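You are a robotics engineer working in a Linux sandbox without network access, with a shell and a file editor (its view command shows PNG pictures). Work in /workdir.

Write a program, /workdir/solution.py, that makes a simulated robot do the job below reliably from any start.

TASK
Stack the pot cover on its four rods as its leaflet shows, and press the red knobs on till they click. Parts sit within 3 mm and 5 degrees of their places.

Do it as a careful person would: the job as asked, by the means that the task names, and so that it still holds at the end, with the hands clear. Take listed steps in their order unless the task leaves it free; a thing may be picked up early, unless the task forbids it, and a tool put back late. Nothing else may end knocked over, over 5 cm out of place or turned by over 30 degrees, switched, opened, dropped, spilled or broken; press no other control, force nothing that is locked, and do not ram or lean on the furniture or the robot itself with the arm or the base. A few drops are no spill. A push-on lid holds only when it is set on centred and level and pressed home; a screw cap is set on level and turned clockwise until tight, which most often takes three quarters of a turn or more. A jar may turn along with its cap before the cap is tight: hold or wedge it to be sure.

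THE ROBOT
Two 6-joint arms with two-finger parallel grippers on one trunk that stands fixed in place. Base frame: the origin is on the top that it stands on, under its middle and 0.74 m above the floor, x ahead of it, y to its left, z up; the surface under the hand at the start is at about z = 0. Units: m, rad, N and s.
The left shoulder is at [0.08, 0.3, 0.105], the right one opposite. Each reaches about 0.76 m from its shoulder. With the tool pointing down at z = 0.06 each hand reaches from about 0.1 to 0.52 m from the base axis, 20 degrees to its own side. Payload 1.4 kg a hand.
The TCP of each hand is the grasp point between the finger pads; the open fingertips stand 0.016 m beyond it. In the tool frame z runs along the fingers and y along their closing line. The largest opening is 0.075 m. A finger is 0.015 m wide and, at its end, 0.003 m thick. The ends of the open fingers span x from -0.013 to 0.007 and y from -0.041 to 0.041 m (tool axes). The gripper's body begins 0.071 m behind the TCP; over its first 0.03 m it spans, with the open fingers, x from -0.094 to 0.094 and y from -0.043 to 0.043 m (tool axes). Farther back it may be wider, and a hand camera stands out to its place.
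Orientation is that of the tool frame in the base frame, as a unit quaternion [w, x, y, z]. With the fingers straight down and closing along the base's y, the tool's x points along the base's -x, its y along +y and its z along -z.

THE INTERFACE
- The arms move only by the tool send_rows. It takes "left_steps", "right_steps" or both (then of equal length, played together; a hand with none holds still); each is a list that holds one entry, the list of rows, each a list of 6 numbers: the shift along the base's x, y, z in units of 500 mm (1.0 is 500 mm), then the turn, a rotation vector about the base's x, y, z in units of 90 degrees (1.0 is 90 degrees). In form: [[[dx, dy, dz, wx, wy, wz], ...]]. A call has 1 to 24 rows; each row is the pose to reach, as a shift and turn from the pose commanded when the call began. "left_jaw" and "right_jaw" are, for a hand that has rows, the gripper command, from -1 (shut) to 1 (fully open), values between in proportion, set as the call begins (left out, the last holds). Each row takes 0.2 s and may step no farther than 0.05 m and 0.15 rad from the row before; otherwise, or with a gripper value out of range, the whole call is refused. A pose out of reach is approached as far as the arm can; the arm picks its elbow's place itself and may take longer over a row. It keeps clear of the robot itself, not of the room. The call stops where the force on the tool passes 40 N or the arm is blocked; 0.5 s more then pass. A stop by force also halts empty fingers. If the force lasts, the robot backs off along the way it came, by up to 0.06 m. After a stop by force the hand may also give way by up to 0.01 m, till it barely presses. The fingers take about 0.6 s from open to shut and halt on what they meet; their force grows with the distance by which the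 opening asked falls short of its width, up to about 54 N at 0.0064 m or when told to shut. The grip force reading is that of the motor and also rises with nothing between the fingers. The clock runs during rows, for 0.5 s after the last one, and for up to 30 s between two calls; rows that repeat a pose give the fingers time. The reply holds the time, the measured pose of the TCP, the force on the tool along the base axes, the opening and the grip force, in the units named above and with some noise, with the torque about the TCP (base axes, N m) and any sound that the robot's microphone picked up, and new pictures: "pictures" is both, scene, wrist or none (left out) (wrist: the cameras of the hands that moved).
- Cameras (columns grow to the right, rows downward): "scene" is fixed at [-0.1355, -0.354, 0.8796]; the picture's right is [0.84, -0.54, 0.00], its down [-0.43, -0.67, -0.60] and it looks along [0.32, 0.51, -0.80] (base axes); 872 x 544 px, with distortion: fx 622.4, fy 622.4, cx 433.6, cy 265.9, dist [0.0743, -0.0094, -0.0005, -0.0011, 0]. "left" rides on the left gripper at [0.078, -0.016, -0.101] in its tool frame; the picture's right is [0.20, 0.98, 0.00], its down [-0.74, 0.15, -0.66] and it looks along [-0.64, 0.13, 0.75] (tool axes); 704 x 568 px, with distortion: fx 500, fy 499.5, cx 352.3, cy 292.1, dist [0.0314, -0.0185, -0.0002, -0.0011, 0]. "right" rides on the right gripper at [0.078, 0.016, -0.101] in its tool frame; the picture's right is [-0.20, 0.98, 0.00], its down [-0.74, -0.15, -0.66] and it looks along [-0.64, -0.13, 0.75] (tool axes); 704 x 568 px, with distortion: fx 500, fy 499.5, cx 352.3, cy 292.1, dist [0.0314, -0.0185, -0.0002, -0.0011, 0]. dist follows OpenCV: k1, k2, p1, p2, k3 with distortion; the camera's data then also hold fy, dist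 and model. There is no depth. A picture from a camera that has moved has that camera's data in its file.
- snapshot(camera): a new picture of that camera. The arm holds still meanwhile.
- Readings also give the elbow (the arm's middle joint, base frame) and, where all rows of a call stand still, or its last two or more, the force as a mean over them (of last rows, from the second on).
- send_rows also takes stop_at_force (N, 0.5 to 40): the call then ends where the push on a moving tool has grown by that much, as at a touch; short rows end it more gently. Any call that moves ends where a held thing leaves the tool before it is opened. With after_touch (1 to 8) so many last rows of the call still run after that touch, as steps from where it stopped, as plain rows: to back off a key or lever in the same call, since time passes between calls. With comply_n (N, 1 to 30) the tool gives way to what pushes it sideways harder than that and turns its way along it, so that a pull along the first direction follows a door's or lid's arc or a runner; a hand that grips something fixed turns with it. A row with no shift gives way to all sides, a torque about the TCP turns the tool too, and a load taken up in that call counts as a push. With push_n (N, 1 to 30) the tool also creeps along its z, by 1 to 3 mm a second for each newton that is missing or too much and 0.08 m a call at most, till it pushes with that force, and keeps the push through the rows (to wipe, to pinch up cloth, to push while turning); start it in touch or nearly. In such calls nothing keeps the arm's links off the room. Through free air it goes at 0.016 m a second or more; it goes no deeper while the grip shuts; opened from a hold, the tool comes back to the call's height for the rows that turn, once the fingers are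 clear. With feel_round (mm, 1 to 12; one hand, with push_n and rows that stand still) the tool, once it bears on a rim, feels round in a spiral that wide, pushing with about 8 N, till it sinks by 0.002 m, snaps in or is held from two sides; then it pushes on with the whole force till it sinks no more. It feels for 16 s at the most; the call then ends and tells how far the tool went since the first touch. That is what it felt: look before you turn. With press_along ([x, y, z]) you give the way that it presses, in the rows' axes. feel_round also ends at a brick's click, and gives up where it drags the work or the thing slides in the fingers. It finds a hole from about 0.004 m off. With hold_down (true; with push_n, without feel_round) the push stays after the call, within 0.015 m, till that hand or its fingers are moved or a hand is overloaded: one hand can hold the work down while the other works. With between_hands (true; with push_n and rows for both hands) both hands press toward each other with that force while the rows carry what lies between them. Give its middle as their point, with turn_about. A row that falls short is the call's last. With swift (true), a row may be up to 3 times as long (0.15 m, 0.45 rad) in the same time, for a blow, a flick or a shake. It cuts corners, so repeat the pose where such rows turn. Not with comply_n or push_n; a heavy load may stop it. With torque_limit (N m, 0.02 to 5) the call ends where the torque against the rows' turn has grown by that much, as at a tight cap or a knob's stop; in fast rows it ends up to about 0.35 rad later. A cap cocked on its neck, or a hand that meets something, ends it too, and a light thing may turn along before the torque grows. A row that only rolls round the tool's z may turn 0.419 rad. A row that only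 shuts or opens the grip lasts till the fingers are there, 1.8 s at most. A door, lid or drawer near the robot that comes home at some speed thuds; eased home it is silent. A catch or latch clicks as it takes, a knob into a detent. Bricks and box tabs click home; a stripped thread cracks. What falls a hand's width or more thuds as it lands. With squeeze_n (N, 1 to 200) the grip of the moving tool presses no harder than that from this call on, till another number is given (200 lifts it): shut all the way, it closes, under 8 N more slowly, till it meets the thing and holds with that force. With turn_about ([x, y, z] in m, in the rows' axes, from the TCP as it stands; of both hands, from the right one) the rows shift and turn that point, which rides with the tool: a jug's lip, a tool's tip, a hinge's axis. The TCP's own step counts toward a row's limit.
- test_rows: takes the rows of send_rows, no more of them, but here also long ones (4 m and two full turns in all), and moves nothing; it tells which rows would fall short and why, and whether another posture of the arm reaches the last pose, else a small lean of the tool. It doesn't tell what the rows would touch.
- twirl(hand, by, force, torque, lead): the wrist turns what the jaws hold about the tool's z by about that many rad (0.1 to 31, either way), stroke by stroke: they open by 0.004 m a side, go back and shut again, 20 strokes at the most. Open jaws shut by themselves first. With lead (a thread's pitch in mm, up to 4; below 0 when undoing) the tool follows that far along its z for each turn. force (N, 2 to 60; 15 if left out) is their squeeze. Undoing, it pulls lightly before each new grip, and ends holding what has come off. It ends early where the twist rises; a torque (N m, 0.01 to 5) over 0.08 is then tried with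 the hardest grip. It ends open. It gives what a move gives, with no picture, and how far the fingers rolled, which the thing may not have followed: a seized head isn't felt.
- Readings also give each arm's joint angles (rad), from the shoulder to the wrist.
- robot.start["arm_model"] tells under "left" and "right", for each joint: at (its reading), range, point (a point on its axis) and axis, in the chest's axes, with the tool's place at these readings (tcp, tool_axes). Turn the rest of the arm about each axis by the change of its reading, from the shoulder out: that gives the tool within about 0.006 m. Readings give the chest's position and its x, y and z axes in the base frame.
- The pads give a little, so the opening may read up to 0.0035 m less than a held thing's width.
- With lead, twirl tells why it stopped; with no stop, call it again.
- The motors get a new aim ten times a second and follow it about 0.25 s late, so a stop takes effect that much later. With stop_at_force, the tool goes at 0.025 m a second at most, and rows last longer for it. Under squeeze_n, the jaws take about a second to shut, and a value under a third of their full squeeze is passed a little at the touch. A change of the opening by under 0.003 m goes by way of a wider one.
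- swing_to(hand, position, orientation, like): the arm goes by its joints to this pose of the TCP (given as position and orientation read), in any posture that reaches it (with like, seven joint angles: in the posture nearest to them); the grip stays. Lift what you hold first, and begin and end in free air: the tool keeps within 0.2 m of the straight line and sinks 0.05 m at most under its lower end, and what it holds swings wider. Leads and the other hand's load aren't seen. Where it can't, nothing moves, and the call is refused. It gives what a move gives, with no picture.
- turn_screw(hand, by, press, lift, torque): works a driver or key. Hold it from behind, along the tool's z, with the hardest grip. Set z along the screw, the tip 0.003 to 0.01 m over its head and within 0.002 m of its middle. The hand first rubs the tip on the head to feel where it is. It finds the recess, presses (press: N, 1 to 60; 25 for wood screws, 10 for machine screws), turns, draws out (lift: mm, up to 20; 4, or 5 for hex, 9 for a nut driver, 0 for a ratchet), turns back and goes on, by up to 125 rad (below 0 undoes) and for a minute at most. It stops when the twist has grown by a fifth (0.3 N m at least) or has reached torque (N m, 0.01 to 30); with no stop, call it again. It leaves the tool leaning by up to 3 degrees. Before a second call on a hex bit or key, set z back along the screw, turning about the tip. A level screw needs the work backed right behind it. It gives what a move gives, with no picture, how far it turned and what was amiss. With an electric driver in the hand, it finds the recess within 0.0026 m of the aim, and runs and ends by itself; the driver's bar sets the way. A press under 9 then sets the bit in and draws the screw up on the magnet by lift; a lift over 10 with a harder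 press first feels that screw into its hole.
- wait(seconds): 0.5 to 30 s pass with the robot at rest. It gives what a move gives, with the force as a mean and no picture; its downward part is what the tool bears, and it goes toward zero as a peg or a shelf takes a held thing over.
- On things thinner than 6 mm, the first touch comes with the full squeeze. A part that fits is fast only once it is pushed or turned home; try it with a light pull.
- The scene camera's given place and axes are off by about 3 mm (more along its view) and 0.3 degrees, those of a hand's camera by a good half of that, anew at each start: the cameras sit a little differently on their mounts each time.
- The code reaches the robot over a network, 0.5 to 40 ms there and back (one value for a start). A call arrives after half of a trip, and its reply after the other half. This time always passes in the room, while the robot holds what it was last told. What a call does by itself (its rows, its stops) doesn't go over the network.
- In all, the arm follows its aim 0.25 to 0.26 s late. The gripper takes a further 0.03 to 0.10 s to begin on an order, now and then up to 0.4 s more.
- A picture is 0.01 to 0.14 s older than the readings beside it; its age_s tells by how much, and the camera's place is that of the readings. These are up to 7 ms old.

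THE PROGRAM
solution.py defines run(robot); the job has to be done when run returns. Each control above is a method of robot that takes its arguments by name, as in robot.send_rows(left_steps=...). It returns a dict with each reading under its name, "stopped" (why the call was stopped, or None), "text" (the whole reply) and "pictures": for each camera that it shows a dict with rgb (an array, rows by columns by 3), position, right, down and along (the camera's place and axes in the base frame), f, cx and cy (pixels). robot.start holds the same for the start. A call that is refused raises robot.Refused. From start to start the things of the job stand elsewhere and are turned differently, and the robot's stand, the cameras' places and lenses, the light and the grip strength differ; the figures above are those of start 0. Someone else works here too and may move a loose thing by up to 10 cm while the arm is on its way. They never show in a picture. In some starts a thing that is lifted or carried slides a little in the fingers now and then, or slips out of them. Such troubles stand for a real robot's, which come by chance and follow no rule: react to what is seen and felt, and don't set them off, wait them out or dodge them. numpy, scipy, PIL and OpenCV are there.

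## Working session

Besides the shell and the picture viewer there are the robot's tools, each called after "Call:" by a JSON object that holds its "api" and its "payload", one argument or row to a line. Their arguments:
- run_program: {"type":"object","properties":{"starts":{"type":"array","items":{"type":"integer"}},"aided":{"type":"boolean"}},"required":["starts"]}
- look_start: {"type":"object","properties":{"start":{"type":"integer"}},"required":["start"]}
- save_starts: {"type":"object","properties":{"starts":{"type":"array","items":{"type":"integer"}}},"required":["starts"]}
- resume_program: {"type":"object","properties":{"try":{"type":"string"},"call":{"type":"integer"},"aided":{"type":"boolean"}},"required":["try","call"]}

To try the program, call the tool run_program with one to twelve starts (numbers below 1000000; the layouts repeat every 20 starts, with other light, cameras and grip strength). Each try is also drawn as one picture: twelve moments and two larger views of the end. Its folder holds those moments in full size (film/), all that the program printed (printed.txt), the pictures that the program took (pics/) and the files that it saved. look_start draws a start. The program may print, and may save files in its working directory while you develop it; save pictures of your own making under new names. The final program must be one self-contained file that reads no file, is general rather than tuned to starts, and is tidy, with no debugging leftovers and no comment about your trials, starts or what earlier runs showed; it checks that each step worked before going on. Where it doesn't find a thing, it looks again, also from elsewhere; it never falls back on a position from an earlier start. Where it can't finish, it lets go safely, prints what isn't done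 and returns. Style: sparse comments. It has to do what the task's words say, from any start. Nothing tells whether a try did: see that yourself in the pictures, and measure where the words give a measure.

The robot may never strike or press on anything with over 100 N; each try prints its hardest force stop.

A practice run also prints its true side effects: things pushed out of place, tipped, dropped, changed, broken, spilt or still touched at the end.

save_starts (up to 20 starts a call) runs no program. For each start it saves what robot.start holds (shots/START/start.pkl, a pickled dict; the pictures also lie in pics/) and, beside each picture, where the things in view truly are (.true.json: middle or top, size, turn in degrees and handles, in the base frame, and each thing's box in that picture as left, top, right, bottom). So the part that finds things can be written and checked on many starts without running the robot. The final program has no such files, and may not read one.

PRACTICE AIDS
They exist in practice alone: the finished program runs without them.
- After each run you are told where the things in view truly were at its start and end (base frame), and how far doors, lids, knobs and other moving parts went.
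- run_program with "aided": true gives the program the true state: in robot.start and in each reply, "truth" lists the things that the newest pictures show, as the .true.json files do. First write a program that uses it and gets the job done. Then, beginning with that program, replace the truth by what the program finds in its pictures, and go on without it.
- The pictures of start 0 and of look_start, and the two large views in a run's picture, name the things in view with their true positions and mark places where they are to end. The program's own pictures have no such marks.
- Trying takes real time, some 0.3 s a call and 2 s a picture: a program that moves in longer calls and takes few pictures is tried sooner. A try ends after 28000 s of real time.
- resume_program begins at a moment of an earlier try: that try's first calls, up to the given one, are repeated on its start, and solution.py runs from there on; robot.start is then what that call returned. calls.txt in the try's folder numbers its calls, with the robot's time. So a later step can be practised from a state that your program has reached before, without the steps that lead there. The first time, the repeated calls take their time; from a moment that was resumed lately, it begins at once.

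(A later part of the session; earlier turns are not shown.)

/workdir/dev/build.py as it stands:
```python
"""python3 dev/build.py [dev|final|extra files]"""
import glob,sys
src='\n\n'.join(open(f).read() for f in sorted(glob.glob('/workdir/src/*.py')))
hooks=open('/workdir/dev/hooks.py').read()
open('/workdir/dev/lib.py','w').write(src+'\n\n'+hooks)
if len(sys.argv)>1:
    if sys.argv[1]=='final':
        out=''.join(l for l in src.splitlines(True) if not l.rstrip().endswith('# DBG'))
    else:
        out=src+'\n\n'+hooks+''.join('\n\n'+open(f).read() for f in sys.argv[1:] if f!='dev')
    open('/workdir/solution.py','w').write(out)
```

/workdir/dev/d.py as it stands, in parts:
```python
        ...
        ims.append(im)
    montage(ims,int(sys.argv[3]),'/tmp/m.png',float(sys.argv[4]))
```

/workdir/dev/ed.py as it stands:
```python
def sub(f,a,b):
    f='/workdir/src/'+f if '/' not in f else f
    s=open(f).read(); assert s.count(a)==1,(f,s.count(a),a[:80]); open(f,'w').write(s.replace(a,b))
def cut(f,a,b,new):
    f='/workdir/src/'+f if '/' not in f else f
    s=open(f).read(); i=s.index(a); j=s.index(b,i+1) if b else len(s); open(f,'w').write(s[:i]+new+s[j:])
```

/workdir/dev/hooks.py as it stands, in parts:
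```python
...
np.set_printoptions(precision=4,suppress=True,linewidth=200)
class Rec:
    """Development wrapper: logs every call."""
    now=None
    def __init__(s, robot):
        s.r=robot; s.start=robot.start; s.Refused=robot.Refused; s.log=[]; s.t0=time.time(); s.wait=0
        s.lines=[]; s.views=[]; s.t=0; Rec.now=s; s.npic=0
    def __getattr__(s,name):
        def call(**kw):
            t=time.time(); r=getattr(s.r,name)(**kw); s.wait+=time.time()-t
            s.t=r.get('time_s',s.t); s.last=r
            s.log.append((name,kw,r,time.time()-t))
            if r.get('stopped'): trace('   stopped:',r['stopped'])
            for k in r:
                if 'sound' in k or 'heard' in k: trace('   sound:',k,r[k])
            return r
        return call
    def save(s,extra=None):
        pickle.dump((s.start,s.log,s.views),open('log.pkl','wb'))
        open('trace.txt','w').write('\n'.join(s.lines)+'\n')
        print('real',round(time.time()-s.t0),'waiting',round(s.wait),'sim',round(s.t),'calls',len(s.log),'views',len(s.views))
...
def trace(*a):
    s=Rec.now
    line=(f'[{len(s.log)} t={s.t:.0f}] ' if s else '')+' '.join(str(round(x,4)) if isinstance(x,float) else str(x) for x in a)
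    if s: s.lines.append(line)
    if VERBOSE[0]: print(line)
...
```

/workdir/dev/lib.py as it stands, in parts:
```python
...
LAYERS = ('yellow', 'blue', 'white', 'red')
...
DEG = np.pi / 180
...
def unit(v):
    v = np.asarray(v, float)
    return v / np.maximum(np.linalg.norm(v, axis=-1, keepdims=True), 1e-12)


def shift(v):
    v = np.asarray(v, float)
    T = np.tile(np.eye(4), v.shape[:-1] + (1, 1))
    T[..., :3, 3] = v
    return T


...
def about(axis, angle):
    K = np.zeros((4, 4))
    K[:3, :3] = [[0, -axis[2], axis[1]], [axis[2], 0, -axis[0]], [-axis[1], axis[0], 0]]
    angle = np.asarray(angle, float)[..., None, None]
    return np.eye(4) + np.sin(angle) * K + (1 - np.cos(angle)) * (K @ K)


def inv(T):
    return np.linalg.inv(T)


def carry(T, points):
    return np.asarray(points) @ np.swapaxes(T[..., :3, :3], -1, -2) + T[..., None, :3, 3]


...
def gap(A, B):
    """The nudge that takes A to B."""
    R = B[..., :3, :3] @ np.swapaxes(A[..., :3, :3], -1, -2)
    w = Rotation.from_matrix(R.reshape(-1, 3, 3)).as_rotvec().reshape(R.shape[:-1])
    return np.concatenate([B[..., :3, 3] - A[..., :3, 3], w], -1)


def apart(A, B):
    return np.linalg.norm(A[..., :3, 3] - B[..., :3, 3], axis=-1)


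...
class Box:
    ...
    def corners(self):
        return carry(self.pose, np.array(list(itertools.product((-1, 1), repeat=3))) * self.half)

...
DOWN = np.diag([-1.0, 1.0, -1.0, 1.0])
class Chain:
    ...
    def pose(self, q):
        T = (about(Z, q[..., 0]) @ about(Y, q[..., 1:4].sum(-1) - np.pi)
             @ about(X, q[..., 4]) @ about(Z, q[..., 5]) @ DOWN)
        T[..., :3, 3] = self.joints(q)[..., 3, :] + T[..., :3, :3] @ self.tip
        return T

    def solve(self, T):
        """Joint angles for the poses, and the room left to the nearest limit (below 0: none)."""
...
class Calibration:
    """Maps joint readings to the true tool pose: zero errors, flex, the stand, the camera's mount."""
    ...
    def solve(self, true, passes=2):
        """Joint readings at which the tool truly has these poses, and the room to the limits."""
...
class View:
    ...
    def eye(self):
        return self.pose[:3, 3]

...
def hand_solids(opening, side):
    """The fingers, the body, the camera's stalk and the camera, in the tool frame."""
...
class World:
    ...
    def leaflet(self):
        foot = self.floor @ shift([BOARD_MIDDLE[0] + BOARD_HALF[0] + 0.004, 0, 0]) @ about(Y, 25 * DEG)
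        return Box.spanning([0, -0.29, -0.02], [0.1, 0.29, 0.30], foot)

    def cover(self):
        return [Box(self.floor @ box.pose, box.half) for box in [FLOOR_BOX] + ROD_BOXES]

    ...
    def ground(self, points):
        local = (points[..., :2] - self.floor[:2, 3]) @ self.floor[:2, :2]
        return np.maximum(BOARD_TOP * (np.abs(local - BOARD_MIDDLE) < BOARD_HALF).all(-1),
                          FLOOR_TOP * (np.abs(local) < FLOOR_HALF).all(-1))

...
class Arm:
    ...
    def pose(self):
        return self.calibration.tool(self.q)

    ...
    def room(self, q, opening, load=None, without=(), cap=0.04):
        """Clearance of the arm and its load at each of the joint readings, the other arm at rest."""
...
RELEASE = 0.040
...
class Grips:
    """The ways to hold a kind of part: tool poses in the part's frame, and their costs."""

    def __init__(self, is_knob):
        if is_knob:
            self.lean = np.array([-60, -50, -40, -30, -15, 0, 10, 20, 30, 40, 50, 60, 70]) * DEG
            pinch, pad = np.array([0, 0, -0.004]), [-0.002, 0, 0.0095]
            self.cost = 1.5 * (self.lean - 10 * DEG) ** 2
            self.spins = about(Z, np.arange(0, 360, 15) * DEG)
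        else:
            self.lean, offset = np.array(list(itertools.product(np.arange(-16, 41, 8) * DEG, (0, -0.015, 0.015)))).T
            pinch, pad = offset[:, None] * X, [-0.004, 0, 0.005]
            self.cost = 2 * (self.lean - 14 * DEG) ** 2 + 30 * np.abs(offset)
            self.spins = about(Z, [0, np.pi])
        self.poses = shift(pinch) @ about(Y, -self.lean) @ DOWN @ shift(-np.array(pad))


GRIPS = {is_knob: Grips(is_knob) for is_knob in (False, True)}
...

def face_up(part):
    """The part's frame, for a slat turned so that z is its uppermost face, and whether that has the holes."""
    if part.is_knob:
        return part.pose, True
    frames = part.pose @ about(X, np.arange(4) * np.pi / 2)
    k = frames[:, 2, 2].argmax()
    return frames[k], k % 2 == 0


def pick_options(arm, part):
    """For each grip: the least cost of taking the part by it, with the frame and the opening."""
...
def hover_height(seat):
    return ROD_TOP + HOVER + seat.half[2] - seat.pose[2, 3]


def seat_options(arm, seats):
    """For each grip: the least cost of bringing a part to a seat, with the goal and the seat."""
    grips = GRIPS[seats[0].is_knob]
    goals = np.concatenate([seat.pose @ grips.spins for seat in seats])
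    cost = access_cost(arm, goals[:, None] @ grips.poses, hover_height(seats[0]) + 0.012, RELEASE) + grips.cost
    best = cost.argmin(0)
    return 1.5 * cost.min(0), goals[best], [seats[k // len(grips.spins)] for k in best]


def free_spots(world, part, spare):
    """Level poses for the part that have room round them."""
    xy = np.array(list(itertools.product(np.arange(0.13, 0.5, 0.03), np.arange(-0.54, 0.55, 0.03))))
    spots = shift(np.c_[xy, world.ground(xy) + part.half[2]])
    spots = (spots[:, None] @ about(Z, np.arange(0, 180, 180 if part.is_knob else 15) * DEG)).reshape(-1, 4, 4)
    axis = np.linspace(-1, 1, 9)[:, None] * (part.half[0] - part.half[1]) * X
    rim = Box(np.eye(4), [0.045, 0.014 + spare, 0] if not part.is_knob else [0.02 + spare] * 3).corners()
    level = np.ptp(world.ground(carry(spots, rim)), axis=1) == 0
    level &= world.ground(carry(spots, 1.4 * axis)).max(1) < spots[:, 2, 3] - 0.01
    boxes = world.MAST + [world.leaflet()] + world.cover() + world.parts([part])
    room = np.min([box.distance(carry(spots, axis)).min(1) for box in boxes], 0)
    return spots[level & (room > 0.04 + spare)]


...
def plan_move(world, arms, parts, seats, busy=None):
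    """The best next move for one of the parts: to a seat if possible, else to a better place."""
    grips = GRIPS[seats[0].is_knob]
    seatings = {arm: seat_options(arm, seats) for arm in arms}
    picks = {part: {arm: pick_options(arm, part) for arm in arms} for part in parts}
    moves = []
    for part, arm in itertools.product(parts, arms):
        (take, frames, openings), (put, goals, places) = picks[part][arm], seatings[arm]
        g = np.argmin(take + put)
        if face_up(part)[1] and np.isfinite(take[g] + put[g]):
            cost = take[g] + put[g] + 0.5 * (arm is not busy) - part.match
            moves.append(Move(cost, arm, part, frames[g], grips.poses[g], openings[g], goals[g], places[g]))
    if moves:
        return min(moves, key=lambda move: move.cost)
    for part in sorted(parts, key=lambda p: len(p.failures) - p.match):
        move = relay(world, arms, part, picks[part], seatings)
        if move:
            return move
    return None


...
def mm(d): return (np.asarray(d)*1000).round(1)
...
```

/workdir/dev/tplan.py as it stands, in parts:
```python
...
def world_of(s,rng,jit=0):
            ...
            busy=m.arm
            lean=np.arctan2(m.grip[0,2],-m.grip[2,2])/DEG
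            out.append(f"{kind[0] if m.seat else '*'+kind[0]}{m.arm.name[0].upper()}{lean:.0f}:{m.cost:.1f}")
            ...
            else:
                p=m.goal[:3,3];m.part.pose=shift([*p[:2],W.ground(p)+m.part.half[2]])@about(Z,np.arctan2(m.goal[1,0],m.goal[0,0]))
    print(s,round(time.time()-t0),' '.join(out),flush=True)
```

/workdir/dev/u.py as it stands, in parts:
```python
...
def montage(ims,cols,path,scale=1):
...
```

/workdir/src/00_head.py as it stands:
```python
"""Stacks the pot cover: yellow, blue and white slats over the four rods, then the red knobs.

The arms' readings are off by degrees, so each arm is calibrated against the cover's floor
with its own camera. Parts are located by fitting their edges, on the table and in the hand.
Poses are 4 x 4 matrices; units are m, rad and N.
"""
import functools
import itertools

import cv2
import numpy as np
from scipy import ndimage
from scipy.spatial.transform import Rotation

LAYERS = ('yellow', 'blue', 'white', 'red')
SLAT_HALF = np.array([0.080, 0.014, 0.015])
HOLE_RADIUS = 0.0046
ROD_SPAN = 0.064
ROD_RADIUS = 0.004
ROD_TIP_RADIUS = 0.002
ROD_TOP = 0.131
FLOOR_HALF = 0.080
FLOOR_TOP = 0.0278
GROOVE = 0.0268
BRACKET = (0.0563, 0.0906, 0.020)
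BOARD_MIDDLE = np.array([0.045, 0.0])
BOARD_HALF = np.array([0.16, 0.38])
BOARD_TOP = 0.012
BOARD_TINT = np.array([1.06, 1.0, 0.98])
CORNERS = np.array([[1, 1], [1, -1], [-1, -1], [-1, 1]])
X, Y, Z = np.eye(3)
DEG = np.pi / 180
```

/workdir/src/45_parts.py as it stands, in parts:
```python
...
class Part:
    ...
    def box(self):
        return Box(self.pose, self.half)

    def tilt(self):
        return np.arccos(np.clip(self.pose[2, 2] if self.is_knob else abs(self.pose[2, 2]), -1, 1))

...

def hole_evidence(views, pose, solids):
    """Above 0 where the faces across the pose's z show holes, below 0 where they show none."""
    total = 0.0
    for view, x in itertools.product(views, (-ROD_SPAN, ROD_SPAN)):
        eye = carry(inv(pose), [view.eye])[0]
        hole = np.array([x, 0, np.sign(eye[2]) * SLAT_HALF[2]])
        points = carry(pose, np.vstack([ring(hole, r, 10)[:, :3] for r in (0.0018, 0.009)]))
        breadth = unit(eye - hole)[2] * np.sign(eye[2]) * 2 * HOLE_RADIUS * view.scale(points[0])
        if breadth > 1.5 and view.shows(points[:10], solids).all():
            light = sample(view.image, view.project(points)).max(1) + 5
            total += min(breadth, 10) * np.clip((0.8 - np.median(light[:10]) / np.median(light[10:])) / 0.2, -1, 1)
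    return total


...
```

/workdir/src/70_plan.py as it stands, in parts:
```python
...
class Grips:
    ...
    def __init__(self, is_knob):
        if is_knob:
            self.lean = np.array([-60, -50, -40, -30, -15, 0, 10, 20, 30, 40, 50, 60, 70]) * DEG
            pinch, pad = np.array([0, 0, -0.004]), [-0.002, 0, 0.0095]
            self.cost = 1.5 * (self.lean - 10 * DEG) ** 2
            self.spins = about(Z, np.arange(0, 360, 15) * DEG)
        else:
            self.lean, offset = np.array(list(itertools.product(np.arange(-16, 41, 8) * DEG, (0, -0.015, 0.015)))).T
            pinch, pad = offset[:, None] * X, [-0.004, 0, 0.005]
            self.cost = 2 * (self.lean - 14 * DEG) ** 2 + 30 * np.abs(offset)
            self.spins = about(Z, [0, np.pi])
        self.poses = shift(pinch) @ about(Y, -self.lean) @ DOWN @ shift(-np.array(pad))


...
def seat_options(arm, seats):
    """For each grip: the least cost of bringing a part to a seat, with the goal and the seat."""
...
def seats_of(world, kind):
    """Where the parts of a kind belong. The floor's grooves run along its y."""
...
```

```bash
cd /workdir && python3 - <<'EOF'
import sys; sys.path.insert(0,'/workdir/dev')
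from ed import *
sub('dev/hooks.py',"            t=time.time(); r=","            if time.time()-s.t0>LIMIT or s.t>LIMIT: raise RuntimeError('watchdog')\n            t=time.time(); r=")
sub('dev/hooks.py',"class Rec:","LIMIT=1000\nclass Rec:")
sub('dev/hooks.py',"    s=Rec.now\n    line=","    s=Rec.now\n    if s and time.time()-s.t0>LIMIT+60: raise RuntimeError('watchdog')\n    line=")
EOF
df -h /workdir | tail -1; ls runs/006_start8; ls runs/006_start8/pics | wc -l; ls runs/006_start8/pics | head -20; du -sh runs/006_start8; head -c 1500 runs/006_start8/printed.txt; sed -n 28,100p runs/006_start8/calls.txt | cut -c1-170
```

```text
/dev/vda        252G  3.0G   79G   4% /
calls.txt
film
film.png
pics
printed.txt
solution.py
5910
000_left.json
000_left.png
000_right.json
000_right.png
000_scene.json
000_scene.png
001_scene.json
001_scene.png
004_scene.json
004_scene.png
007_left.json
007_left.png
011_left.json
011_left.png
015_left.json
015_left.png
018_left.json
018_left.png
022_right.json
022_right.png
1.4G	runs/006_start8
28 72.1 s send_rows
29 72.8 s send_rows
30 73.6 s send_rows
31 75.3 s send_rows
32 76.7 s send_rows
33 78.2 s send_rows
34 80.5 s send_rows
35 81.3 s send_rows
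36 82.0 s send_rows
37 82.8 s send_rows
38 87.7 s send_rows
39 88.4 s send_rows
40 89.4 s send_rows
41 91.1 s send_rows
42 91.8 s send_rows
43 96.8 s send_rows
44 97.5 s send_rows
45 99.7 s send_rows
46 100.4 s send_rows
47 101.2 s send_rows
48 102.9 s send_rows
49 104.0 s send_rows
50 105.3 s send_rows
51 109.5 s send_rows
52 110.2 s send_rows
53 112.5 s send_rows
54 113.4 s send_rows
55 114.5 s send_rows
56 118.1 s send_rows
57 121.2 s send_rows
58 121.9 s send_rows
59 126.6 s send_rows
60 127.3 s send_rows
61 128.2 s send_rows
62 129.9 s send_rows
63 131.1 s send_rows
64 132.4 s send_rows
65 133.5 s send_rows
66 134.2 s send_rows
67 136.5 s send_rows
68 137.4 s send_rows
69 138.6 s send_rows
70 140.5 s send_rows
71 141.2 s send_rows
72 144.0 s send_rows
73 144.7 s send_rows
74 145.5 s send_rows
75 147.3 s send_rows
76 148.5 s send_rows
77 149.8 s send_rows
78 150.7 s send_rows
79 151.4 s send_rows
80 154.0 s send_rows
81 154.9 s send_rows
82 156.0 s send_rows
83 157.6 s send_rows
84 158.3 s send_rows
85 161.3 s send_rows
86 162.0 s send_rows
87 162.8 s send_rows
88 164.6 s send_rows
89 165.5 s send_rows
90 166.8 s send_rows
91 167.7 s send_rows
92 168.4 s send_rows
93 170.8 s send_rows
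94 171.8 s send_rows
95 172.9 s send_rows
96 174.5 s send_rows
97 175.3 s send_rows
98 178.2 s send_rows
99 179.0 s send_rows
100 179.8 s send_rows
```

```bash
cd /workdir && python3 - <<'EOF'
import sys; sys.path.insert(0,'/workdir/dev')
from u import *
fs=sorted(glob.glob('runs/006_start8/pics/*.png'),key=lambda f:int(os.path.basename(f).split('_')[0]))
sel=[f for f in fs if 30<=int(os.path.basename(f).split('_')[0])<=70][:12]
ims=[]
for f in sel:
    im=cv2.imread(f)[:,:,::-1].copy();cv2.putText(im,os.path.basename(f),(8,30),0,1,(255,0,255),2);ims.append(im)
montage(ims,4,'/tmp/m.png',.55)
for f in glob.glob('runs/006_start8/pics/*'):
    if int(os.path.basename(f).split('_')[0])>200: os.remove(f)
EOF
cat runs/006_start8/pics/030_right.json 2>/dev/null | head -c 600
```

```text
{"position": [0.16, -0.1523, 0.2445], "right": [0.8279, 0.0827, 0.5547], "down": [-0.0868, -0.9583, 0.2723], "along": [0.5542, -0.2735, -0.7862], "f": 500.0, "cx": 352.3, "cy": 292.1, "fy": 499.5, "dist": [0.0314, -0.0185, -0.0002, -0.0011, 0], "model": "radial", "age_s": 0.039}
```

View /tmp/m.png

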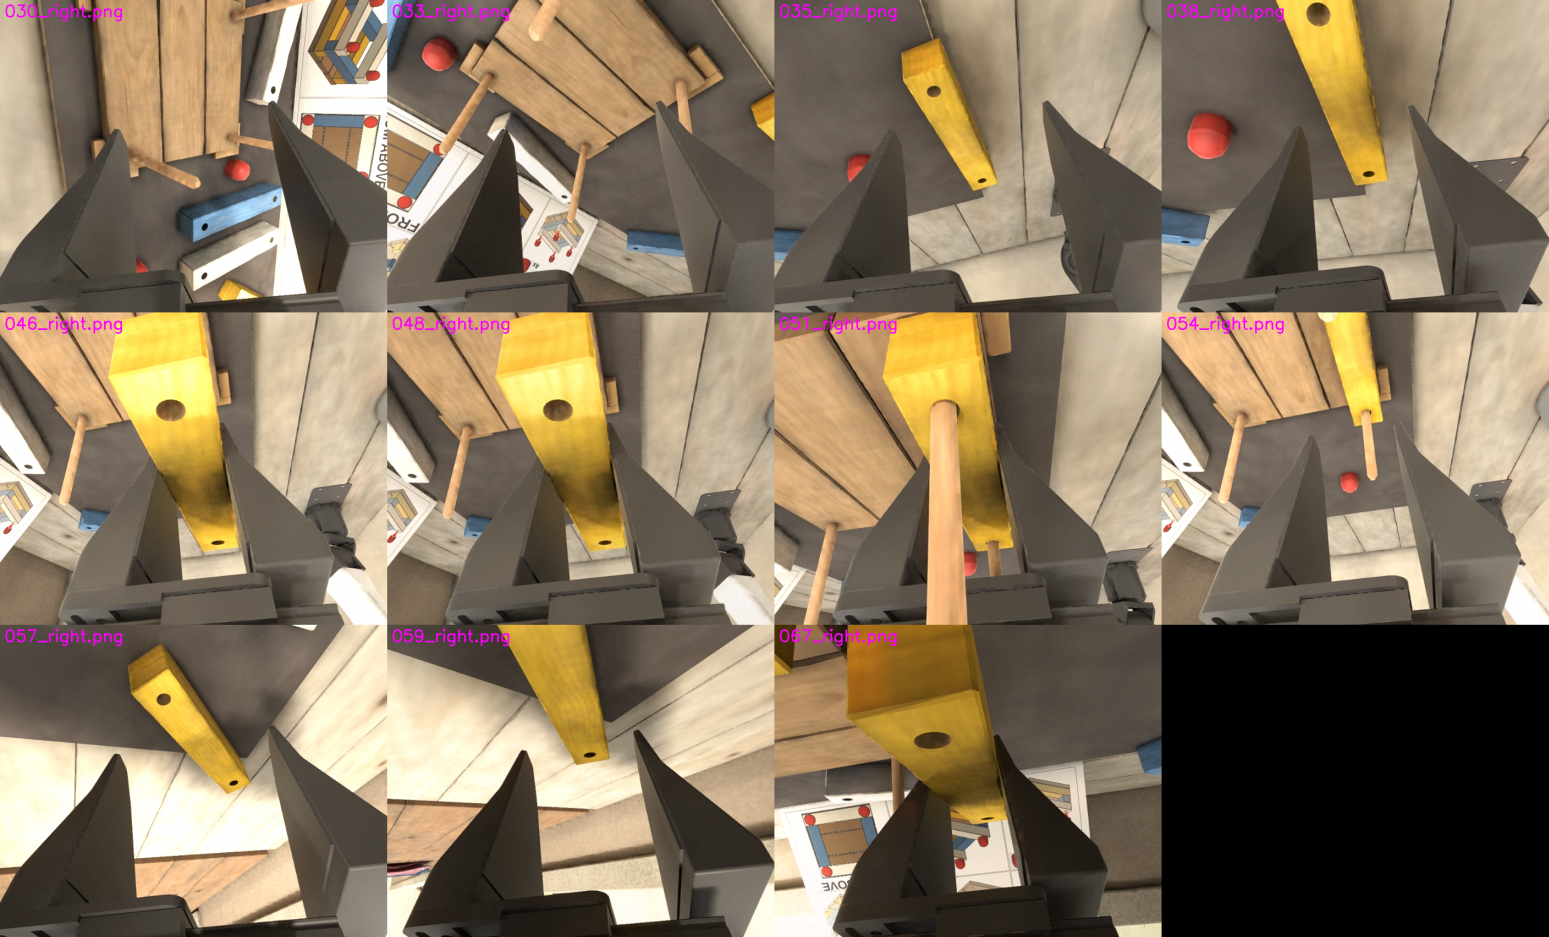

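```bash
cd /workdir && cat > dev/tseat.py <<'EOF'
from tplan import *
rng=np.random.default_rng(0)
for s in range(20):
    res=[]
    for rep in range(4):
        W,A=world_of(s,rng);t0=time.time()
        for a in A: a.calibration.values=rng.normal(size=24)*Calibration.SPREAD*.8
        row=[]
        for kind in LAYERS:
            seats=seats_of(W,kind)
            for seat in seats:
                W.stacked+=[o for o in seats if o is not seat]
                row.append(sum(np.isfinite(seat_options(a,[seat])[0]).sum() for a in A))
                W.stacked=[o for o in W.stacked if o not in seats]
            W.stacked+=seats;W.loose=[p for p in W.loose if p.kind!=kind]
        res.append(row)
    print(s,W.floor[:2,3],A[0].chain.base,np.min(res,0),np.max(res,0),round(time.time()-t0,1))
EOF
timeout 500 python3 dev/tseat.py
python3 - <<'EOF'
import sys; sys.path.insert(0,'/workdir/dev')
from ed import *
cut('70_plan.py',"            self.lean, offset = np.array","            self.spins = about(Z, [0, np.pi])",'''            leans = np.array([-20, -10, 0, 8, 14, 19, 24, 31, 40]) * DEG
            self.lean, offset, rise = np.array(list(itertools.product(leans, (0, -0.015, 0.015), (0, 0.008)))).T
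            pinch, pad = np.c_[offset, 0 * offset, rise], [-0.004, 0, 0.005]
            self.cost = 2 * (self.lean - 14 * DEG) ** 2 + 30 * np.abs(offset) + 40 * rise
''')
EOF
python3 dev/build.py; timeout 500 python3 dev/tseat.py
```

```text
0 [0.315 0.15 ] [0.0599 0.2998 0.1049] [ 1  1 12 15 27 18 13 16 22 16] [ 1  1 13 16 29 18 13 19 24 17] 0.5
1 [ 0.315 -0.15 ] [0.0599 0.3    0.105 ] [ 1  1 15 12 26 18 15 13 16 21] [ 1  1 16 13 30 19 18 13 17 24] 0.4
2 [0.315 0.15 ] [0.0601 0.3    0.105 ] [ 0  1 12 13 25 12 13 14 22 16] [ 1  1 14 15 30 19 13 17 24 17] 0.4
3 [ 0.315 -0.15 ] [0.06   0.2999 0.105 ] [ 1  1 15 12 27 18 14 13 16 23] [ 1  1 15 13 30 19 19 13 17 24] 0.5
4 [ 0.315 -0.05 ] [0.06   0.3    0.1049] [ 0  2 15 12 27 15 17 15 20 23] [ 1  2 18 12 27 18 18 15 22 24] 0.5
5 [ 0.315 -0.1  ] [0.0599 0.2999 0.1051] [ 1  1 16 12 25 18 15 14 17 23] [ 1  2 16 13 26 21 16 14 19 24] 0.5
6 [ 0.315 -0.15 ] [0.0599 0.2998 0.105 ] [ 1  1 14 12 28 18 17 13 17 24] [ 1  1 16 13 30 18 19 13 17 24] 0.5
7 [0.315 0.25 ] [0.06   0.3002 0.1051] [ 0  0 14 13  5 12 13 15 19 11] [ 0  0 15 14  7 13 13 15 19 15] 0.4
8 [ 0.315 -0.15 ] [0.06  0.3   0.105] [ 0  1 14 12 25 12 16 13 16 23] [ 1  1 15 13 30 18 19 13 17 24] 0.5
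9 [ 0.315 -0.1  ] [0.0601 0.3    0.105 ] [ 1  2 15 12 25 17 15 14 17 22] [ 1  2 17 12 26 21 16 14 19 24] 0.6
10 [ 0.315 -0.15 ] [0.06   0.3    0.1048] [ 1  1 15 12 25 15 16 13 15 22] [ 1  1 16 13 30 18 19 13 17 24] 0.5
11 [0.315 0.05 ] [0.0601 0.3001 0.1051] [ 0  2 12 15 27 15 15 17 22 20] [ 1  2 13 19 27 18 15 18 23 23] 0.6
12 [ 0.315 -0.15 ] [0.0598 0.3001 0.1051] [ 0  0 15 12 26 18 15 13 16 23] [ 1  1 15 13 30 19 19 13 17 24] 0.5
13 [ 0.315 -0.15 ] [0.0601 0.3    0.1049] [ 0  1 12 12 22 11 14 13 14 22] [ 1  1 16 14 30 19 19 13 17 24] 0.5
14 [ 0.315 -0.15 ] [0.0601 0.2999 0.105 ] [ 0  1 14 12 24 12 15 13 15 23] [ 1  1 15 13 30 19 19 13 17 24] 0.5
15 [0.315 0.15 ] [0.0601 0.3001 0.1049] [ 1  1 13 14 29 19 13 17 23 17] [ 1  1 14 15 30 19 13 19 24 17] 0.5
16 [0.315 0.   ] [0.0601 0.3    0.105 ] [ 0  2 15 17 28 18 16 17 22 21] [ 0  2 17 17 30 18 17 17 23 24] 0.6
17 [ 0.315 -0.15 ] [0.0598 0.3002 0.1049] [ 0  1 12 12 24 12 16 13 16 23] [ 1  1 15 13 30 18 17 13 17 24] 0.5
18 [ 0.315 -0.05 ] [0.0601 0.2999 0.1051] [ 0  2 15 12 27 15 17 15 20 23] [ 1  2 18 12 27 18 18 15 23 24] 0.6
19 [ 0.315 -0.05 ] [0.0603 0.3002 0.1051] [ 1  2 15 12 27 16 16 15 20 22] [ 1  2 19 13 27 18 18 15 22 24] 0.6
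0 [0.315 0.15 ] [0.0599 0.2998 0.1049] [ 9  9 32 37 58 41 13 16 22 16] [10 11 33 39 62 42 13 19 24 17] 0.6
1 [ 0.315 -0.15 ] [0.0599 0.3    0.105 ] [ 8 11 35 32 58 37 15 13 16 21] [10 11 37 33 62 43 18 13 17 24] 0.6
2 [0.315 0.15 ] [0.0601 0.3    0.105 ] [ 4 11 32 32 53 29 13 14 22 16] [10 11 34 37 62 43 13 17 24 17] 0.6
3 [ 0.315 -0.15 ] [0.06   0.2999 0.105 ] [ 8 10 37 32 59 39 14 13 16 23] [10 11 37 33 62 43 19 13 17 24] 0.6
4 [ 0.315 -0.05 ] [0.06   0.3    0.1049] [ 5 20 40 29 63 33 17 15 20 23] [ 8 20 48 32 66 38 18 15 22 24] 0.7
5 [ 0.315 -0.1  ] [0.0599 0.2999 0.1051] [ 8 12 41 32 58 42 15 14 17 23] [10 17 45 34 60 47 16 14 19 24] 0.6
6 [ 0.315 -0.15 ] [0.0599 0.2998 0.105 ] [10 11 36 32 61 42 17 13 17 24] [10 11 38 33 62 42 19 13 17 24] 0.6
7 [0.315 0.25 ] [0.06   0.3002 0.1051] [ 1  0 34 33  6 15 13 15 19 11] [ 1  2 36 35 10 16 13 15 19 15] 0.5
8 [ 0.315 -0.15 ] [0.06  0.3   0.105] [ 4 11 33 32 53 27 16 13 16 23] [10 11 37 33 62 42 19 13 17 24] 0.7
9 [ 0.315 -0.1  ] [0.0601 0.3    0.105 ] [ 7 16 41 32 58 39 15 14 17 22] [10 17 45 32 59 47 16 14 19 24] 0.6
10 [ 0.315 -0.15 ] [0.06   0.3    0.1048] [ 5 10 35 32 54 31 16 13 15 22] [10 11 37 33 62 42 19 13 17 24] 0.6
11 [0.315 0.05 ] [0.0601 0.3001 0.1051] [ 5 19 29 43 63 32 15 17 22 20] [ 9 20 33 49 66 38 15 18 23 23] 0.7
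12 [ 0.315 -0.15 ] [0.0598 0.3001 0.1051] [ 7  8 36 32 58 37 15 13 16 23] [10 11 37 33 62 43 19 13 17 24] 0.6
13 [ 0.315 -0.15 ] [0.0601 0.3    0.1049] [ 1  9 31 29 48 20 14 13 14 22] [10 11 38 34 62 43 19 13 17 24] 0.5
14 [ 0.315 -0.15 ] [0.0601 0.2999 0.105 ] [ 3 11 33 32 52 26 15 13 15 23] [10 11 37 33 62 43 19 13 17 24] 0.5
15 [0.315 0.15 ] [0.0601 0.3001 0.1049] [ 9 10 33 35 62 43 13 17 23 17] [10 11 35 37 62 43 13 19 24 17] 0.6
16 [0.315 0.   ] [0.0601 0.3    0.105 ] [ 7 19 38 41 66 39 16 17 22 21] [10 20 42 42 70 42 17 17 23 24] 0.7
17 [ 0.315 -0.15 ] [0.0598 0.3002 0.1049] [ 2 10 31 32 52 24 16 13 16 23] [10 11 37 33 62 42 17 13 17 24] 0.6
18 [ 0.315 -0.05 ] [0.0601 0.2999 0.1051] [ 5 20 43 30 64 31 17 15 20 23] [ 9 20 48 32 66 37 18 15 23 24] 0.6
19 [ 0.315 -0.05 ] [0.0603 0.3002 0.1051] [ 7 19 42 29 63 35 16 15 20 22] [ 9 20 50 34 66 39 18 15 22 24] 0.6
```

```bash
cd /workdir && cat > /tmp/c.py <<'EOF'
import sys; sys.path.insert(0,'/workdir/dev')
from tplan import *
np.set_printoptions(precision=2)
for s,ai in((7,0),(13,1)):
  W,A=world_of(s,np.random.default_rng(0));G=GRIPS[False];a=A[ai]
  print(a.chain.limits)
  for seat in seats_of(W,'yellow'):
    for sp in G.spins:
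        print(s,'seat',seat.pose[:3,3],sp[0,0])
        for g in range(len(G.poses)):
            if g%6!=1 or not 0.1<G.lean[g]<0.6: continue
            T=seat.pose@sp@G.poses[g];T=shift(np.array([0,hover_height(seat)+.012])[:,None]*Z)@T
            q,sl=a.calibration.solve(T);print('  ',round(G.lean[g]/DEG),q[0],q[1],sl,mm(a.room(q,RELEASE)))
EOF
python3 /tmp/c.py
```

```text
[[-3.02 -1.54  0.03 -1.54 -1.54 -2.06]
 [ 2.58  2.06  3.05  1.54  1.54  2.06]]
7 seat [0.38 0.25 0.04] 1.0
   8 [-0.11  0.22  1.84  1.09  0.14  1.68] [-0.11  0.21  1.37  1.57  0.14  1.68] [ 0.38 -0.04] [-2.7 40. ]
   14 [-0.16  0.24  1.82  1.13  0.24  1.74] [-0.16  0.23  1.34  1.61  0.24  1.74] [ 0.32 -0.07] [ 3.4 40. ]
   19 [-0.21  0.26  1.8   1.16  0.32  1.79] [-0.21  0.25  1.32  1.64  0.32  1.79] [ 0.27 -0.1 ] [ 8.9 40. ]
   24 [-0.26  0.28  1.78  1.2   0.4   1.85] [-0.26  0.28  1.3   1.68  0.4   1.85] [ 0.21 -0.14] [ 5.3 40. ]
   31 [-0.32  0.33  1.74  1.26  0.51  1.93] [-0.32  0.32  1.27  1.74  0.51  1.93] [ 0.12 -0.2 ] [ 1.5 40. ]
7 seat [0.38 0.25 0.04] -1.0
   8 [-0.2   0.23  1.83  1.05 -0.14 -1.36] [-0.2   0.22  1.36  1.53 -0.14 -1.36] [0.48 0.  ] [-2.7 40. ]
   14 [-0.15  0.21  1.85  1.04 -0.24 -1.42] [-0.15  0.21  1.38  1.52 -0.24 -1.42] [0.49 0.01] [ 3.4 40. ]
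   19 [-0.1   0.21  1.86  1.04 -0.33 -1.46] [-0.1   0.2   1.39  1.52 -0.33 -1.46] [0.5  0.02] [ 8.9 40. ]
   24 [-0.05  0.21  1.87  1.04 -0.42 -1.51] [-0.05  0.2   1.4   1.52 -0.42 -1.51] [0.49 0.01] [ 5.3 40. ]
   31 [ 0.01  0.22  1.88  1.05 -0.54 -1.58] [ 0.01  0.2   1.42  1.53 -0.54 -1.58] [0.48 0.  ] [ 1.5 40. ]
7 seat [0.25 0.25 0.04] 1.0
   8 [-0.18 -0.26  2.32  1.12  0.14  1.75] [-0.18 -0.26  1.83  1.6   0.14  1.75] [ 0.31 -0.06] [-2.7 40. ]
   14 [-0.27 -0.24  2.29  1.15  0.24  1.85] [-0.27 -0.24  1.81  1.63  0.24  1.85] [ 0.21 -0.1 ] [ 3.4 40. ]
   19 [-0.34 -0.2   2.27  1.19  0.31  1.93] [-0.34 -0.21  1.8   1.67  0.31  1.93] [ 0.13 -0.13] [ 8.9 40. ]
   24 [-0.41 -0.16  2.25  1.23  0.38  2.02] [-0.41 -0.17  1.78  1.71  0.38  2.02] [ 0.04 -0.18] [ 5.3 40. ]
   31 [-0.5  -0.08  2.21  1.29  0.47  2.14] [-0.5  -0.12  1.76  1.78  0.47  2.14] [-0.08 -0.24] [ 1.5 40. ]
7 seat [0.25 0.25 0.04] -1.0
   8 [-0.33 -0.25  2.31  1.04 -0.13 -1.24] [-0.33 -0.25  1.83  1.52 -0.13 -1.24] [0.43 0.01] [-2.7 40. ]
   14 [-0.24 -0.28  2.32  1.04 -0.24 -1.32] [-0.24 -0.28  1.84  1.52 -0.24 -1.32] [0.42 0.02] [ 3.4 40. ]
   19 [-0.17 -0.29  2.34  1.04 -0.33 -1.39] [-0.17 -0.29  1.85  1.52 -0.33 -1.39] [0.4  0.02] [ 8.9 40. ]
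   24 [-0.09 -0.29  2.35  1.05 -0.42 -1.47] [-0.09 -0.29  1.86  1.53 -0.42 -1.47] [0.39 0.01] [ 5.3 40. ]
   31 [ 0.02 -0.27  2.35  1.07 -0.54 -1.59] [ 0.02 -0.29  1.88  1.56 -0.54 -1.59] [ 0.39 -0.02] [ 1.5 40. ]
[[-2.58 -1.54  0.03 -1.54 -1.54 -2.06]
 [ 3.02  2.06  3.05  1.54  1.54  2.06]]
13 seat [ 0.38 -0.15  0.04] 1.0
   8 [0.48 0.34 1.69 1.05 0.12 1.09] [0.48 0.35 1.19 1.54 0.12 1.09] [ 0.49 -0.  ] [-2.7 40. ]
   14 [0.43 0.3  1.74 1.   0.22 1.13] [0.43 0.31 1.25 1.48 0.22 1.13] [0.52 0.05] [ 3.4 40. ]
   19 [0.39 0.27 1.78 0.96 0.31 1.16] [0.39 0.27 1.3  1.44 0.31 1.16] [0.55 0.1 ] [ 8.9 40. ]
   24 [0.35 0.25 1.82 0.92 0.39 1.19] [0.35 0.24 1.35 1.4  0.39 1.19] [0.57 0.14] [ 5.3 40. ]
   31 [0.29 0.22 1.87 0.87 0.52 1.23] [0.29 0.2  1.42 1.35 0.52 1.23] [0.59 0.19] [ 1.5 40. ]
13 seat [ 0.38 -0.15  0.04] -1.0
   8 [ 0.4   0.32  1.71  1.16 -0.13 -1.97] [ 0.4   0.33  1.21  1.65 -0.13 -1.97] [ 0.09 -0.11] [-2.7 40. ]
   14 [ 0.45  0.37  1.65  1.23 -0.22 -2.03] [ 0.45  0.39  1.14  1.72 -0.22 -2.03] [ 0.03 -0.19] [ 3.4 40. ]
   19 [ 0.48  0.41  1.6   1.3  -0.29 -2.08] [ 0.48  0.43  1.08  1.79 -0.29 -2.08] [-0.02 -0.25] [ 8.9 40. ]
   24 [ 0.52  0.45  1.54  1.36 -0.36 -2.13] [ 0.52  0.49  1.01  1.86 -0.36 -2.13] [-0.07 -0.33] [ 5.3 40. ]
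   31 [ 0.57  0.53  1.46  1.47 -0.45 -2.21] [ 0.57  0.57  0.91  1.97 -0.45 -2.21] [-0.15 -0.44] [ 1.5 40. ]
13 seat [ 0.25 -0.15  0.04] 1.0
   8 [ 0.72 -0.06  2.15  0.96  0.11  0.85] [ 0.72 -0.08  1.68  1.45  0.11  0.85] [0.57 0.09] [-2.7 40. ]
   14 [ 0.66 -0.13  2.21  0.91  0.19  0.9 ] [ 0.66 -0.14  1.74  1.39  0.19  0.9 ] [0.53 0.14] [ 3.4 40. ]
   19 [ 0.61 -0.17  2.25  0.87  0.27  0.94] [ 0.61 -0.18  1.78  1.35  0.27  0.94] [0.49 0.18] [ 8.9 40. ]
   24 [ 0.55 -0.21  2.29  0.83  0.35  0.98] [ 0.55 -0.23  1.82  1.32  0.35  0.98] [0.45 0.22] [ 5.3 40. ]
   31 [ 0.47 -0.26  2.35  0.78  0.48  1.04] [ 0.47 -0.28  1.89  1.27  0.48  1.04] [0.39 0.27] [ 1.5 40. ]
13 seat [ 0.25 -0.15  0.04] -1.0
   8 [ 0.61 -0.09  2.17  1.14 -0.11 -2.19] [ 0.61 -0.1   1.71  1.62 -0.11 -2.19] [-0.13 -0.13] [-2.7 40. ]
   14 [ 0.67 -0.03  2.11  1.21 -0.19 -2.26] [ 0.67 -0.04  1.65  1.69 -0.19 -2.26] [-0.2 -0.2] [ 3.4 40. ]
   19 [ 0.72  0.03  2.06  1.27 -0.25 -2.32] [ 0.72  0.01  1.6   1.75 -0.25 -2.32] [-0.26 -0.26] [ 8.9 40. ]
   24 [ 0.76  0.1   2.01  1.33 -0.3  -2.38] [ 0.76  0.07  1.56  1.81 -0.3  -2.38] [-0.32 -0.32] [ 5.3 40. ]
   31 [ 0.82  0.19  1.94  1.43 -0.36 -2.47] [ 0.82  0.15  1.5   1.9  -0.36 -2.47] [-0.41 -0.41] [ 1.5 40. ]
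```

```bash
cd /workdir && cat > src/70_plan.py <<'EOF'
# ---------------------------------------------------------------- choosing grips

APPROACH = 0.045
HOVER = 0.005
STAND_OFF = 0.018
OPENINGS = (0.054, 0.039)
RELEASE = 0.040


class Grips:
    """The ways to hold a kind of part: tool poses in the part's frame, and their costs."""

    def __init__(self, is_knob):
        if is_knob:
            self.lean, rise = np.array(list(itertools.product(np.arange(-120, 121, 10) * DEG, (0, 0.003)))).T
            pinch, pad = -0.004 * Z, np.array([-0.002, 0, 0.0095]) + rise[:, None] * Z
            self.cost = 1.5 * np.minimum((self.lean - 10 * DEG) ** 2, 1) + 100 * rise
            self.seats = np.abs(self.lean - 10 * DEG) < 45 * DEG
            self.spins = about(Z, np.arange(0, 360, 15) * DEG)
        else:
            leans = np.array([-20, -10, 0, 8, 14, 19, 24, 31, 40]) * DEG
            offsets = (0, -0.015, 0.015, -0.04, 0.04)
            self.lean, offset, rise = np.array(list(itertools.product(leans, offsets, (0, 0.009)))).T
            pinch, pad = np.c_[offset, 0 * offset, rise], np.array([-0.004, 0, 0.005])
            self.cost = 2 * (self.lean - 14 * DEG) ** 2 + 40 * np.abs(offset) + 35 * rise
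            self.seats = np.abs(offset) < 0.02
            self.spins = about(Z, [0, np.pi])
        self.poses = shift(pinch) @ about(Y, -self.lean) @ DOWN @ shift(-pad)


GRIPS = {is_knob: Grips(is_knob) for is_knob in (False, True)}


@dataclasses.dataclass
class Move:
    """Take the part with the tool at a pose, where it lies in the hand so, and bring it to the goal."""
    cost: float
    arm: Arm
    part: Part
    in_hand: np.ndarray
    tool: np.ndarray = None
    opening: float = None
    goal: np.ndarray = None
    seat: Part = None


def raised(tool, height):
    """The tool moved up in the plane of its fingers."""
    y = tool[..., :3, 1]
    return shift(height * unit(Z - y * y[..., 2:])) @ tool


def way_up(tool):
    return [raised(tool, height) for height in (0, 0.012, 0.028, APPROACH)]


def way_off_rods(goal, half_height, tilt):
    """Poses of a part from its seat to the stand-off over the rods. It may tilt as it leaves their tips."""
    tips = ROD_TOP + half_height - goal[..., 2:3, 3]
    foot = shift(-half_height * Z)
    low = [shift(share * np.maximum(tips - 0.02, 0) * Z) @ goal for share in (0, 0.3, 1)]
    return low + [shift((tips + height) * Z) @ goal @ foot @ about(X, share * tilt) @ inv(foot)
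                  for height, share in ((HOVER, 0.65), (STAND_OFF, 1))]


def reach_cost(arm, stages, passes=1):
    """Cost of the postures at the first and last tool poses; infinite out of reach."""
    cost = 0
    for tools in (stages[0], stages[-1]):
        q, slack = arm.calibration.solve(tools, passes)
        cost = cost + np.where((slack > 0.04) & (tools[..., 2, 2] < -0.35), 2.5 * np.maximum(0.25 - slack, 0)
                               + 0.3 * q[..., 4] ** 2 + 0.3 * np.maximum(q[..., 1] - 0.3, 0), np.inf)
    return cost


def access_cost(arm, stages, opening, without=(), need=0.001):
    """As reach_cost, but also infinite where the arm would touch something at one of the stages."""
    cost = reach_cost(arm, stages)
    for k, tools in enumerate(stages):
        live = np.isfinite(cost)
        if live.any():
            q, slack = arm.calibration.solve(tools[live])
            room = arm.room(q, opening, without=without, cap=0.013)
            tight = 25 * (0.013 - room) if k else 150 * np.maximum(0.004 - room, 0)
            cost[live] += np.where((room > need) & (slack > 0.02), tight, np.inf)
    return cost


def pick_options(arm, part):
    """For each grip, the best move that takes the part by it, with no goal yet."""
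    grips = GRIPS[part.is_knob]
    frame, holes_up = face_up(part)
    if part.is_knob:
        frames = frame @ about(Z, np.arctan2(frame[2, 1], frame[2, 0])) @ grips.spins
        extra = 3 * np.abs(frames[:, 2, 1])
    else:
        roll = np.arctan2(frame[2, 1], frame[2, 2])
        rolls = np.array([0, -0.5, -1]) * roll if abs(roll) > 0.1 else np.array([0, -0.2, 0.2])
        frames = ((frame @ about(X, rolls))[:, None] @ grips.spins).reshape(-1, 4, 4)
        extra = 4 * np.abs(rolls).repeat(2)
    tools = frames[:, None] @ grips.poses
    cost = np.array([access_cost(arm, way_up(tools), opening, [part]) + extra[:, None] + 0.4 * k
                     for k, opening in enumerate(OPENINGS)])
    for name, tool in part.failures:
        if name == arm.name:
            cost += 3 * np.exp(-np.sum(gap(tool, tools)[..., 3:] ** 2, -1) / 0.3)
    in_hand = inv(grips.poses) @ about(X, 0 if holes_up else np.pi / 2)
    wide, which = np.divmod(cost.reshape(-1, len(in_hand)).argmin(0), len(frames))
    return [Move(cost[w, f, g], arm, part, in_hand[g], tools[f, g], OPENINGS[w])
            for g, (w, f) in enumerate(zip(wide, which))]


def threading_cost(arm, seat, goals, grips, need=0.001):
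    """The least cost of bringing a part down on the rods by these grips, and its tilt at their tips."""
    tilts = np.array([0] if seat.is_knob else [0, -0.08, 0.08, -0.16, 0.16])
    cost = np.array([access_cost(arm, [pose @ grips for pose in way_off_rods(goals, seat.half[2], tilt)],
                                 RELEASE, need=need) + 3 * abs(tilt) for tilt in tilts])
    return cost.min(0), tilts[cost.argmin(0)]


def seat_options(arm, seats):
    """For each grip: the least cost of bringing a part to a seat, with the goal and the seat."""
    grips = GRIPS[seats[0].is_knob]
    goals = np.concatenate([seat.pose @ grips.spins for seat in seats])
    cost = np.full((len(goals), len(grips.poses)), np.inf)
    cost[:, grips.seats] = threading_cost(arm, seats[0], goals[:, None], grips.poses[grips.seats])[0]
    best = cost.argmin(0)
    return 1.5 * (cost.min(0) + grips.cost), goals[best], [seats[k // len(grips.spins)] for k in best]


def free_spots(world, part, spare):
    """Level poses for the part that have room round them."""
    xy = np.array(list(itertools.product(np.arange(0.13, 0.5, 0.03), np.arange(-0.54, 0.55, 0.03))))
    spots = shift(np.c_[xy, world.ground(xy) + part.half[2]])
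    spots = (spots[:, None] @ about(Z, np.arange(0, 180, 180 if part.is_knob else 15) * DEG)).reshape(-1, 4, 4)
    axis = np.linspace(-1, 1, 9)[:, None] * (part.half[0] - part.half[1]) * X
    rim = Box(np.eye(4), [0.02 + spare] * 3 if part.is_knob else [0.045, 0.014 + spare, 0]).corners()
    level = np.ptp(world.ground(carry(spots, rim)), axis=1) == 0
    level &= world.ground(carry(spots, 1.4 * axis)).max(1) < spots[:, 2, 3] - 0.01
    boxes = world.MAST + [world.leaflet()] + world.cover() + world.parts([part])
    room = np.min([box.distance(carry(spots, axis)).min(1) for box in boxes], 0)
    return spots[level & (room > 0.04 + spare)]


def resting_ways(part, upright):
    """Poses, from a spot, in which the hand may let go of the part, and their costs.

    A slat on its side is rolled past its tipping point. A lying knob is stood up as far as the
    hand can tilt, or else laid with its dome toward the robot, from where it can be stood up.
    """
    if upright:
        angles, cost = np.zeros(1), np.zeros(1)
    elif part.is_knob:
        angles = np.array([0, -10, 10, -20, 20, -30, 30]) * DEG
        cost = 8 * angles ** 2
    else:
        angles, cost = np.array([28, 34, 146, 152, -28, -34, -146, -152]) * DEG, np.tile([0, 0.6, 0.6, 0], 2)
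    spins = about(Z, np.arange(0, 360, 30 if part.is_knob else 180) * DEG)
    ways = (spins[:, None] @ about(Y if part.is_knob else X, angles)).reshape(-1, 4, 4)
    cost = np.tile(cost, len(spins))
    if part.is_knob and not upright:
        lying = about(Z, [-0.5, 0, 0.5])[:, None] @ about(Y, -np.pi / 2) @ about(Z, [0, np.pi])
        ways, cost = np.r_[ways, lying.reshape(-1, 4, 4)], np.r_[cost, np.full(6, 6)]
    lift = -carry(ways, part.skin)[..., 2].min(1) - part.half[2]
    return shift(lift[:, None] * Z) @ ways, cost


def relay(world, holds, seatings, upright):
    """The best of the holds, with a goal on the table from which the part can be taken to a seat."""
    part = holds[0].part
    grips = GRIPS[part.is_knob]
    spots = free_spots(world, part, 0.0 if upright else 0.015)
    spots = spots[apart(spots, part.pose) > (0.04 if upright else -1)]
    onward = []
    for arm, (cost, _, _) in seatings.items():
        for g in np.argsort(cost)[:3]:
            if np.isfinite(cost[g]):
                tools = spots[:, None] @ grips.spins @ grips.poses[g]
                onward.append((arm, tools, reach_cost(arm, way_up(tools), 0).min(1) + cost[g]))
    detour = 12 + 10 * apart(spots, world.floor) * (1 if seatings else -0.3)
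    value = np.minimum.reduce([detour] + [cost for _, _, cost in onward])
    best = None
    for hold in holds:
        arm, grip = hold.arm, inv(hold.in_hand)
        ways, way_cost = resting_ways(part, upright)
        hand = carry(ways @ grip, hand_solids(0.03, arm.side).reshape(-1, 3))
        above_table = hand[..., 2].min(1) > -part.half[2]
        goals = spots[:, None] @ ways[above_table]
        if not goals.size:
            continue
        fixed = hold.cost + way_cost[above_table] + (value + apart(spots, part.pose))[:, None]
        bound = fixed + reach_cost(arm, way_up(goals @ grip), 0)
        order = np.argsort(bound, axis=None)[:min(np.isfinite(bound).sum(), 1500)]
        for batch in np.array_split(order, len(order) // 60 + 1):
            index = np.unravel_index(batch, bound.shape)
            if not len(batch) or (best and bound[index][0] > best.cost - 0.3):
                break
            total = fixed[index] + access_cost(arm, way_up(goals[index] @ grip), 0.033, [part])
            for k in np.argsort(total)[:4]:
                if total[k] < (best.cost if best else np.inf):
                    s = index[0][k]
                    if not any(np.isfinite(access_cost(a, way_up(t[s]), OPENINGS[0], [part])).any()
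                               for a, t, _ in onward):
                        total[k] += detour[s] - value[s]
                    if not best or total[k] < best.cost:
                        best = dataclasses.replace(hold, cost=total[k], goal=goals[index][k])
    return best


def plan_relay(world, picks, seatings):
    """As relay, from each arm's options to pick a part: the best grip for each lean."""
    part = picks[0][0].part
    grips = GRIPS[part.is_knob]
    upright = part.tilt() < 0.6
    holds = []
    for options in picks:
        cost = np.array([move.cost for move in options]) + 0.6 * grips.cost
        chosen = [g for lean in np.unique(grips.lean)
                  for g in np.argsort(np.where(grips.lean == lean, cost, np.inf))[:2]]
        chosen = sorted({g for g in chosen if np.isfinite(cost[g])}, key=lambda g: cost[g])
        holds += [dataclasses.replace(options[g], cost=cost[g]) for g in chosen[:8 if upright else 30]]
    return relay(world, sorted(holds, key=lambda move: move.cost), seatings, upright) if holds else None


def plan_move(world, arms, parts, seats, busy=None):
    """The best next move for one of the parts: to a seat if possible, else to a better place."""
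    seatings = {arm: seat_options(arm, seats) for arm in arms}
    if not any(np.isfinite(cost).any() for cost, _, _ in seatings.values()):
        return None
    picks = {part: [pick_options(arm, part) for arm in arms] for part in parts}
    for move in (move for part in parts for options in picks[part] for move in options):
        move.cost += 0.7 * (move.arm is not busy) - move.part.match
    moves = [dataclasses.replace(move, cost=move.cost + cost, goal=goal, seat=seat)
             for part in parts if part.tilt() < 0.6 for arm, options in zip(arms, picks[part])
             for move, cost, goal, seat in zip(options, *seatings[arm]) if np.isfinite(move.cost + cost)]
    if moves:
        return min(moves, key=lambda move: move.cost)
    relays = (plan_relay(world, picks[part], seatings)
              for part in sorted(parts, key=lambda p: len(p.failures) - p.match))
    return next(filter(None, relays), None)


def plan_clearing(world, arms, wanted):
    """A move that takes away a loose part which lies close to one of the wanted parts or seats."""
    def distance(part):
        return min(other.box().distance(carry(part.pose, part.skin)).min() for other in wanted if other is not part)

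    relays = (plan_relay(world, [pick_options(arm, part) for arm in arms], {})
              for part in sorted(world.loose, key=distance) if distance(part) < 0.03)
    return next(filter(None, relays), None)
EOF
python3 - <<'EOF'
import sys; sys.path.insert(0,'/workdir/dev')
from ed import *
sub('00_head.py',"import functools","import dataclasses\nimport functools")
sub('45_parts.py',"def hole_evidence(",'''def face_up(part):
    """The part's frame, for a slat turned so that z is its uppermost face, and whether that has the holes."""
    if part.is_knob:
        return part.pose, True
    frames = part.pose @ about(X, np.arange(4) * np.pi / 2)
    k = frames[:, 2, 2].argmax()
    return frames[k], k % 2 == 0


def hole_evidence(''')
sub('dev/tplan.py',"lean=np.arctan2(m.grip[0,2],-m.grip[2,2])/DEG","lean=np.arctan2(m.in_hand[2,0],-m.in_hand[2,2])/DEG")
sub('dev/tplan.py',"            else:\n                p=m.goal","            elif m.part.is_knob and m.goal[2,2]<.5: m.part.pose=m.goal;out[-1]+='(lay)'\n            else:\n                out[-1]+='(%.0f)'%(np.arccos(min(1,abs(m.goal[2,2])))/DEG);p=m.goal")
EOF
python3 dev/build.py; export OMP_NUM_THREADS=1 OPENBLAS_NUM_THREADS=1; (timeout 500 python3 dev/tplan.py "range(10)" > /tmp/a.txt 2>&1 &  timeout 500 python3 dev/tplan.py "range(10,20)" > /tmp/b.txt 2>&1; wait); cat /tmp/a.txt /tmp/b.txt
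```

```text
Traceback (most recent call last):
  File "/workdir/dev/tplan.py", line 24, in <module>
    seats=seats_of(W,kind)
          ^^^^^^^^
NameError: name 'seats_of' is not defined
Traceback (most recent call last):
  File "/workdir/dev/tplan.py", line 24, in <module>
    seats=seats_of(W,kind)
          ^^^^^^^^
NameError: name 'seats_of' is not defined
```

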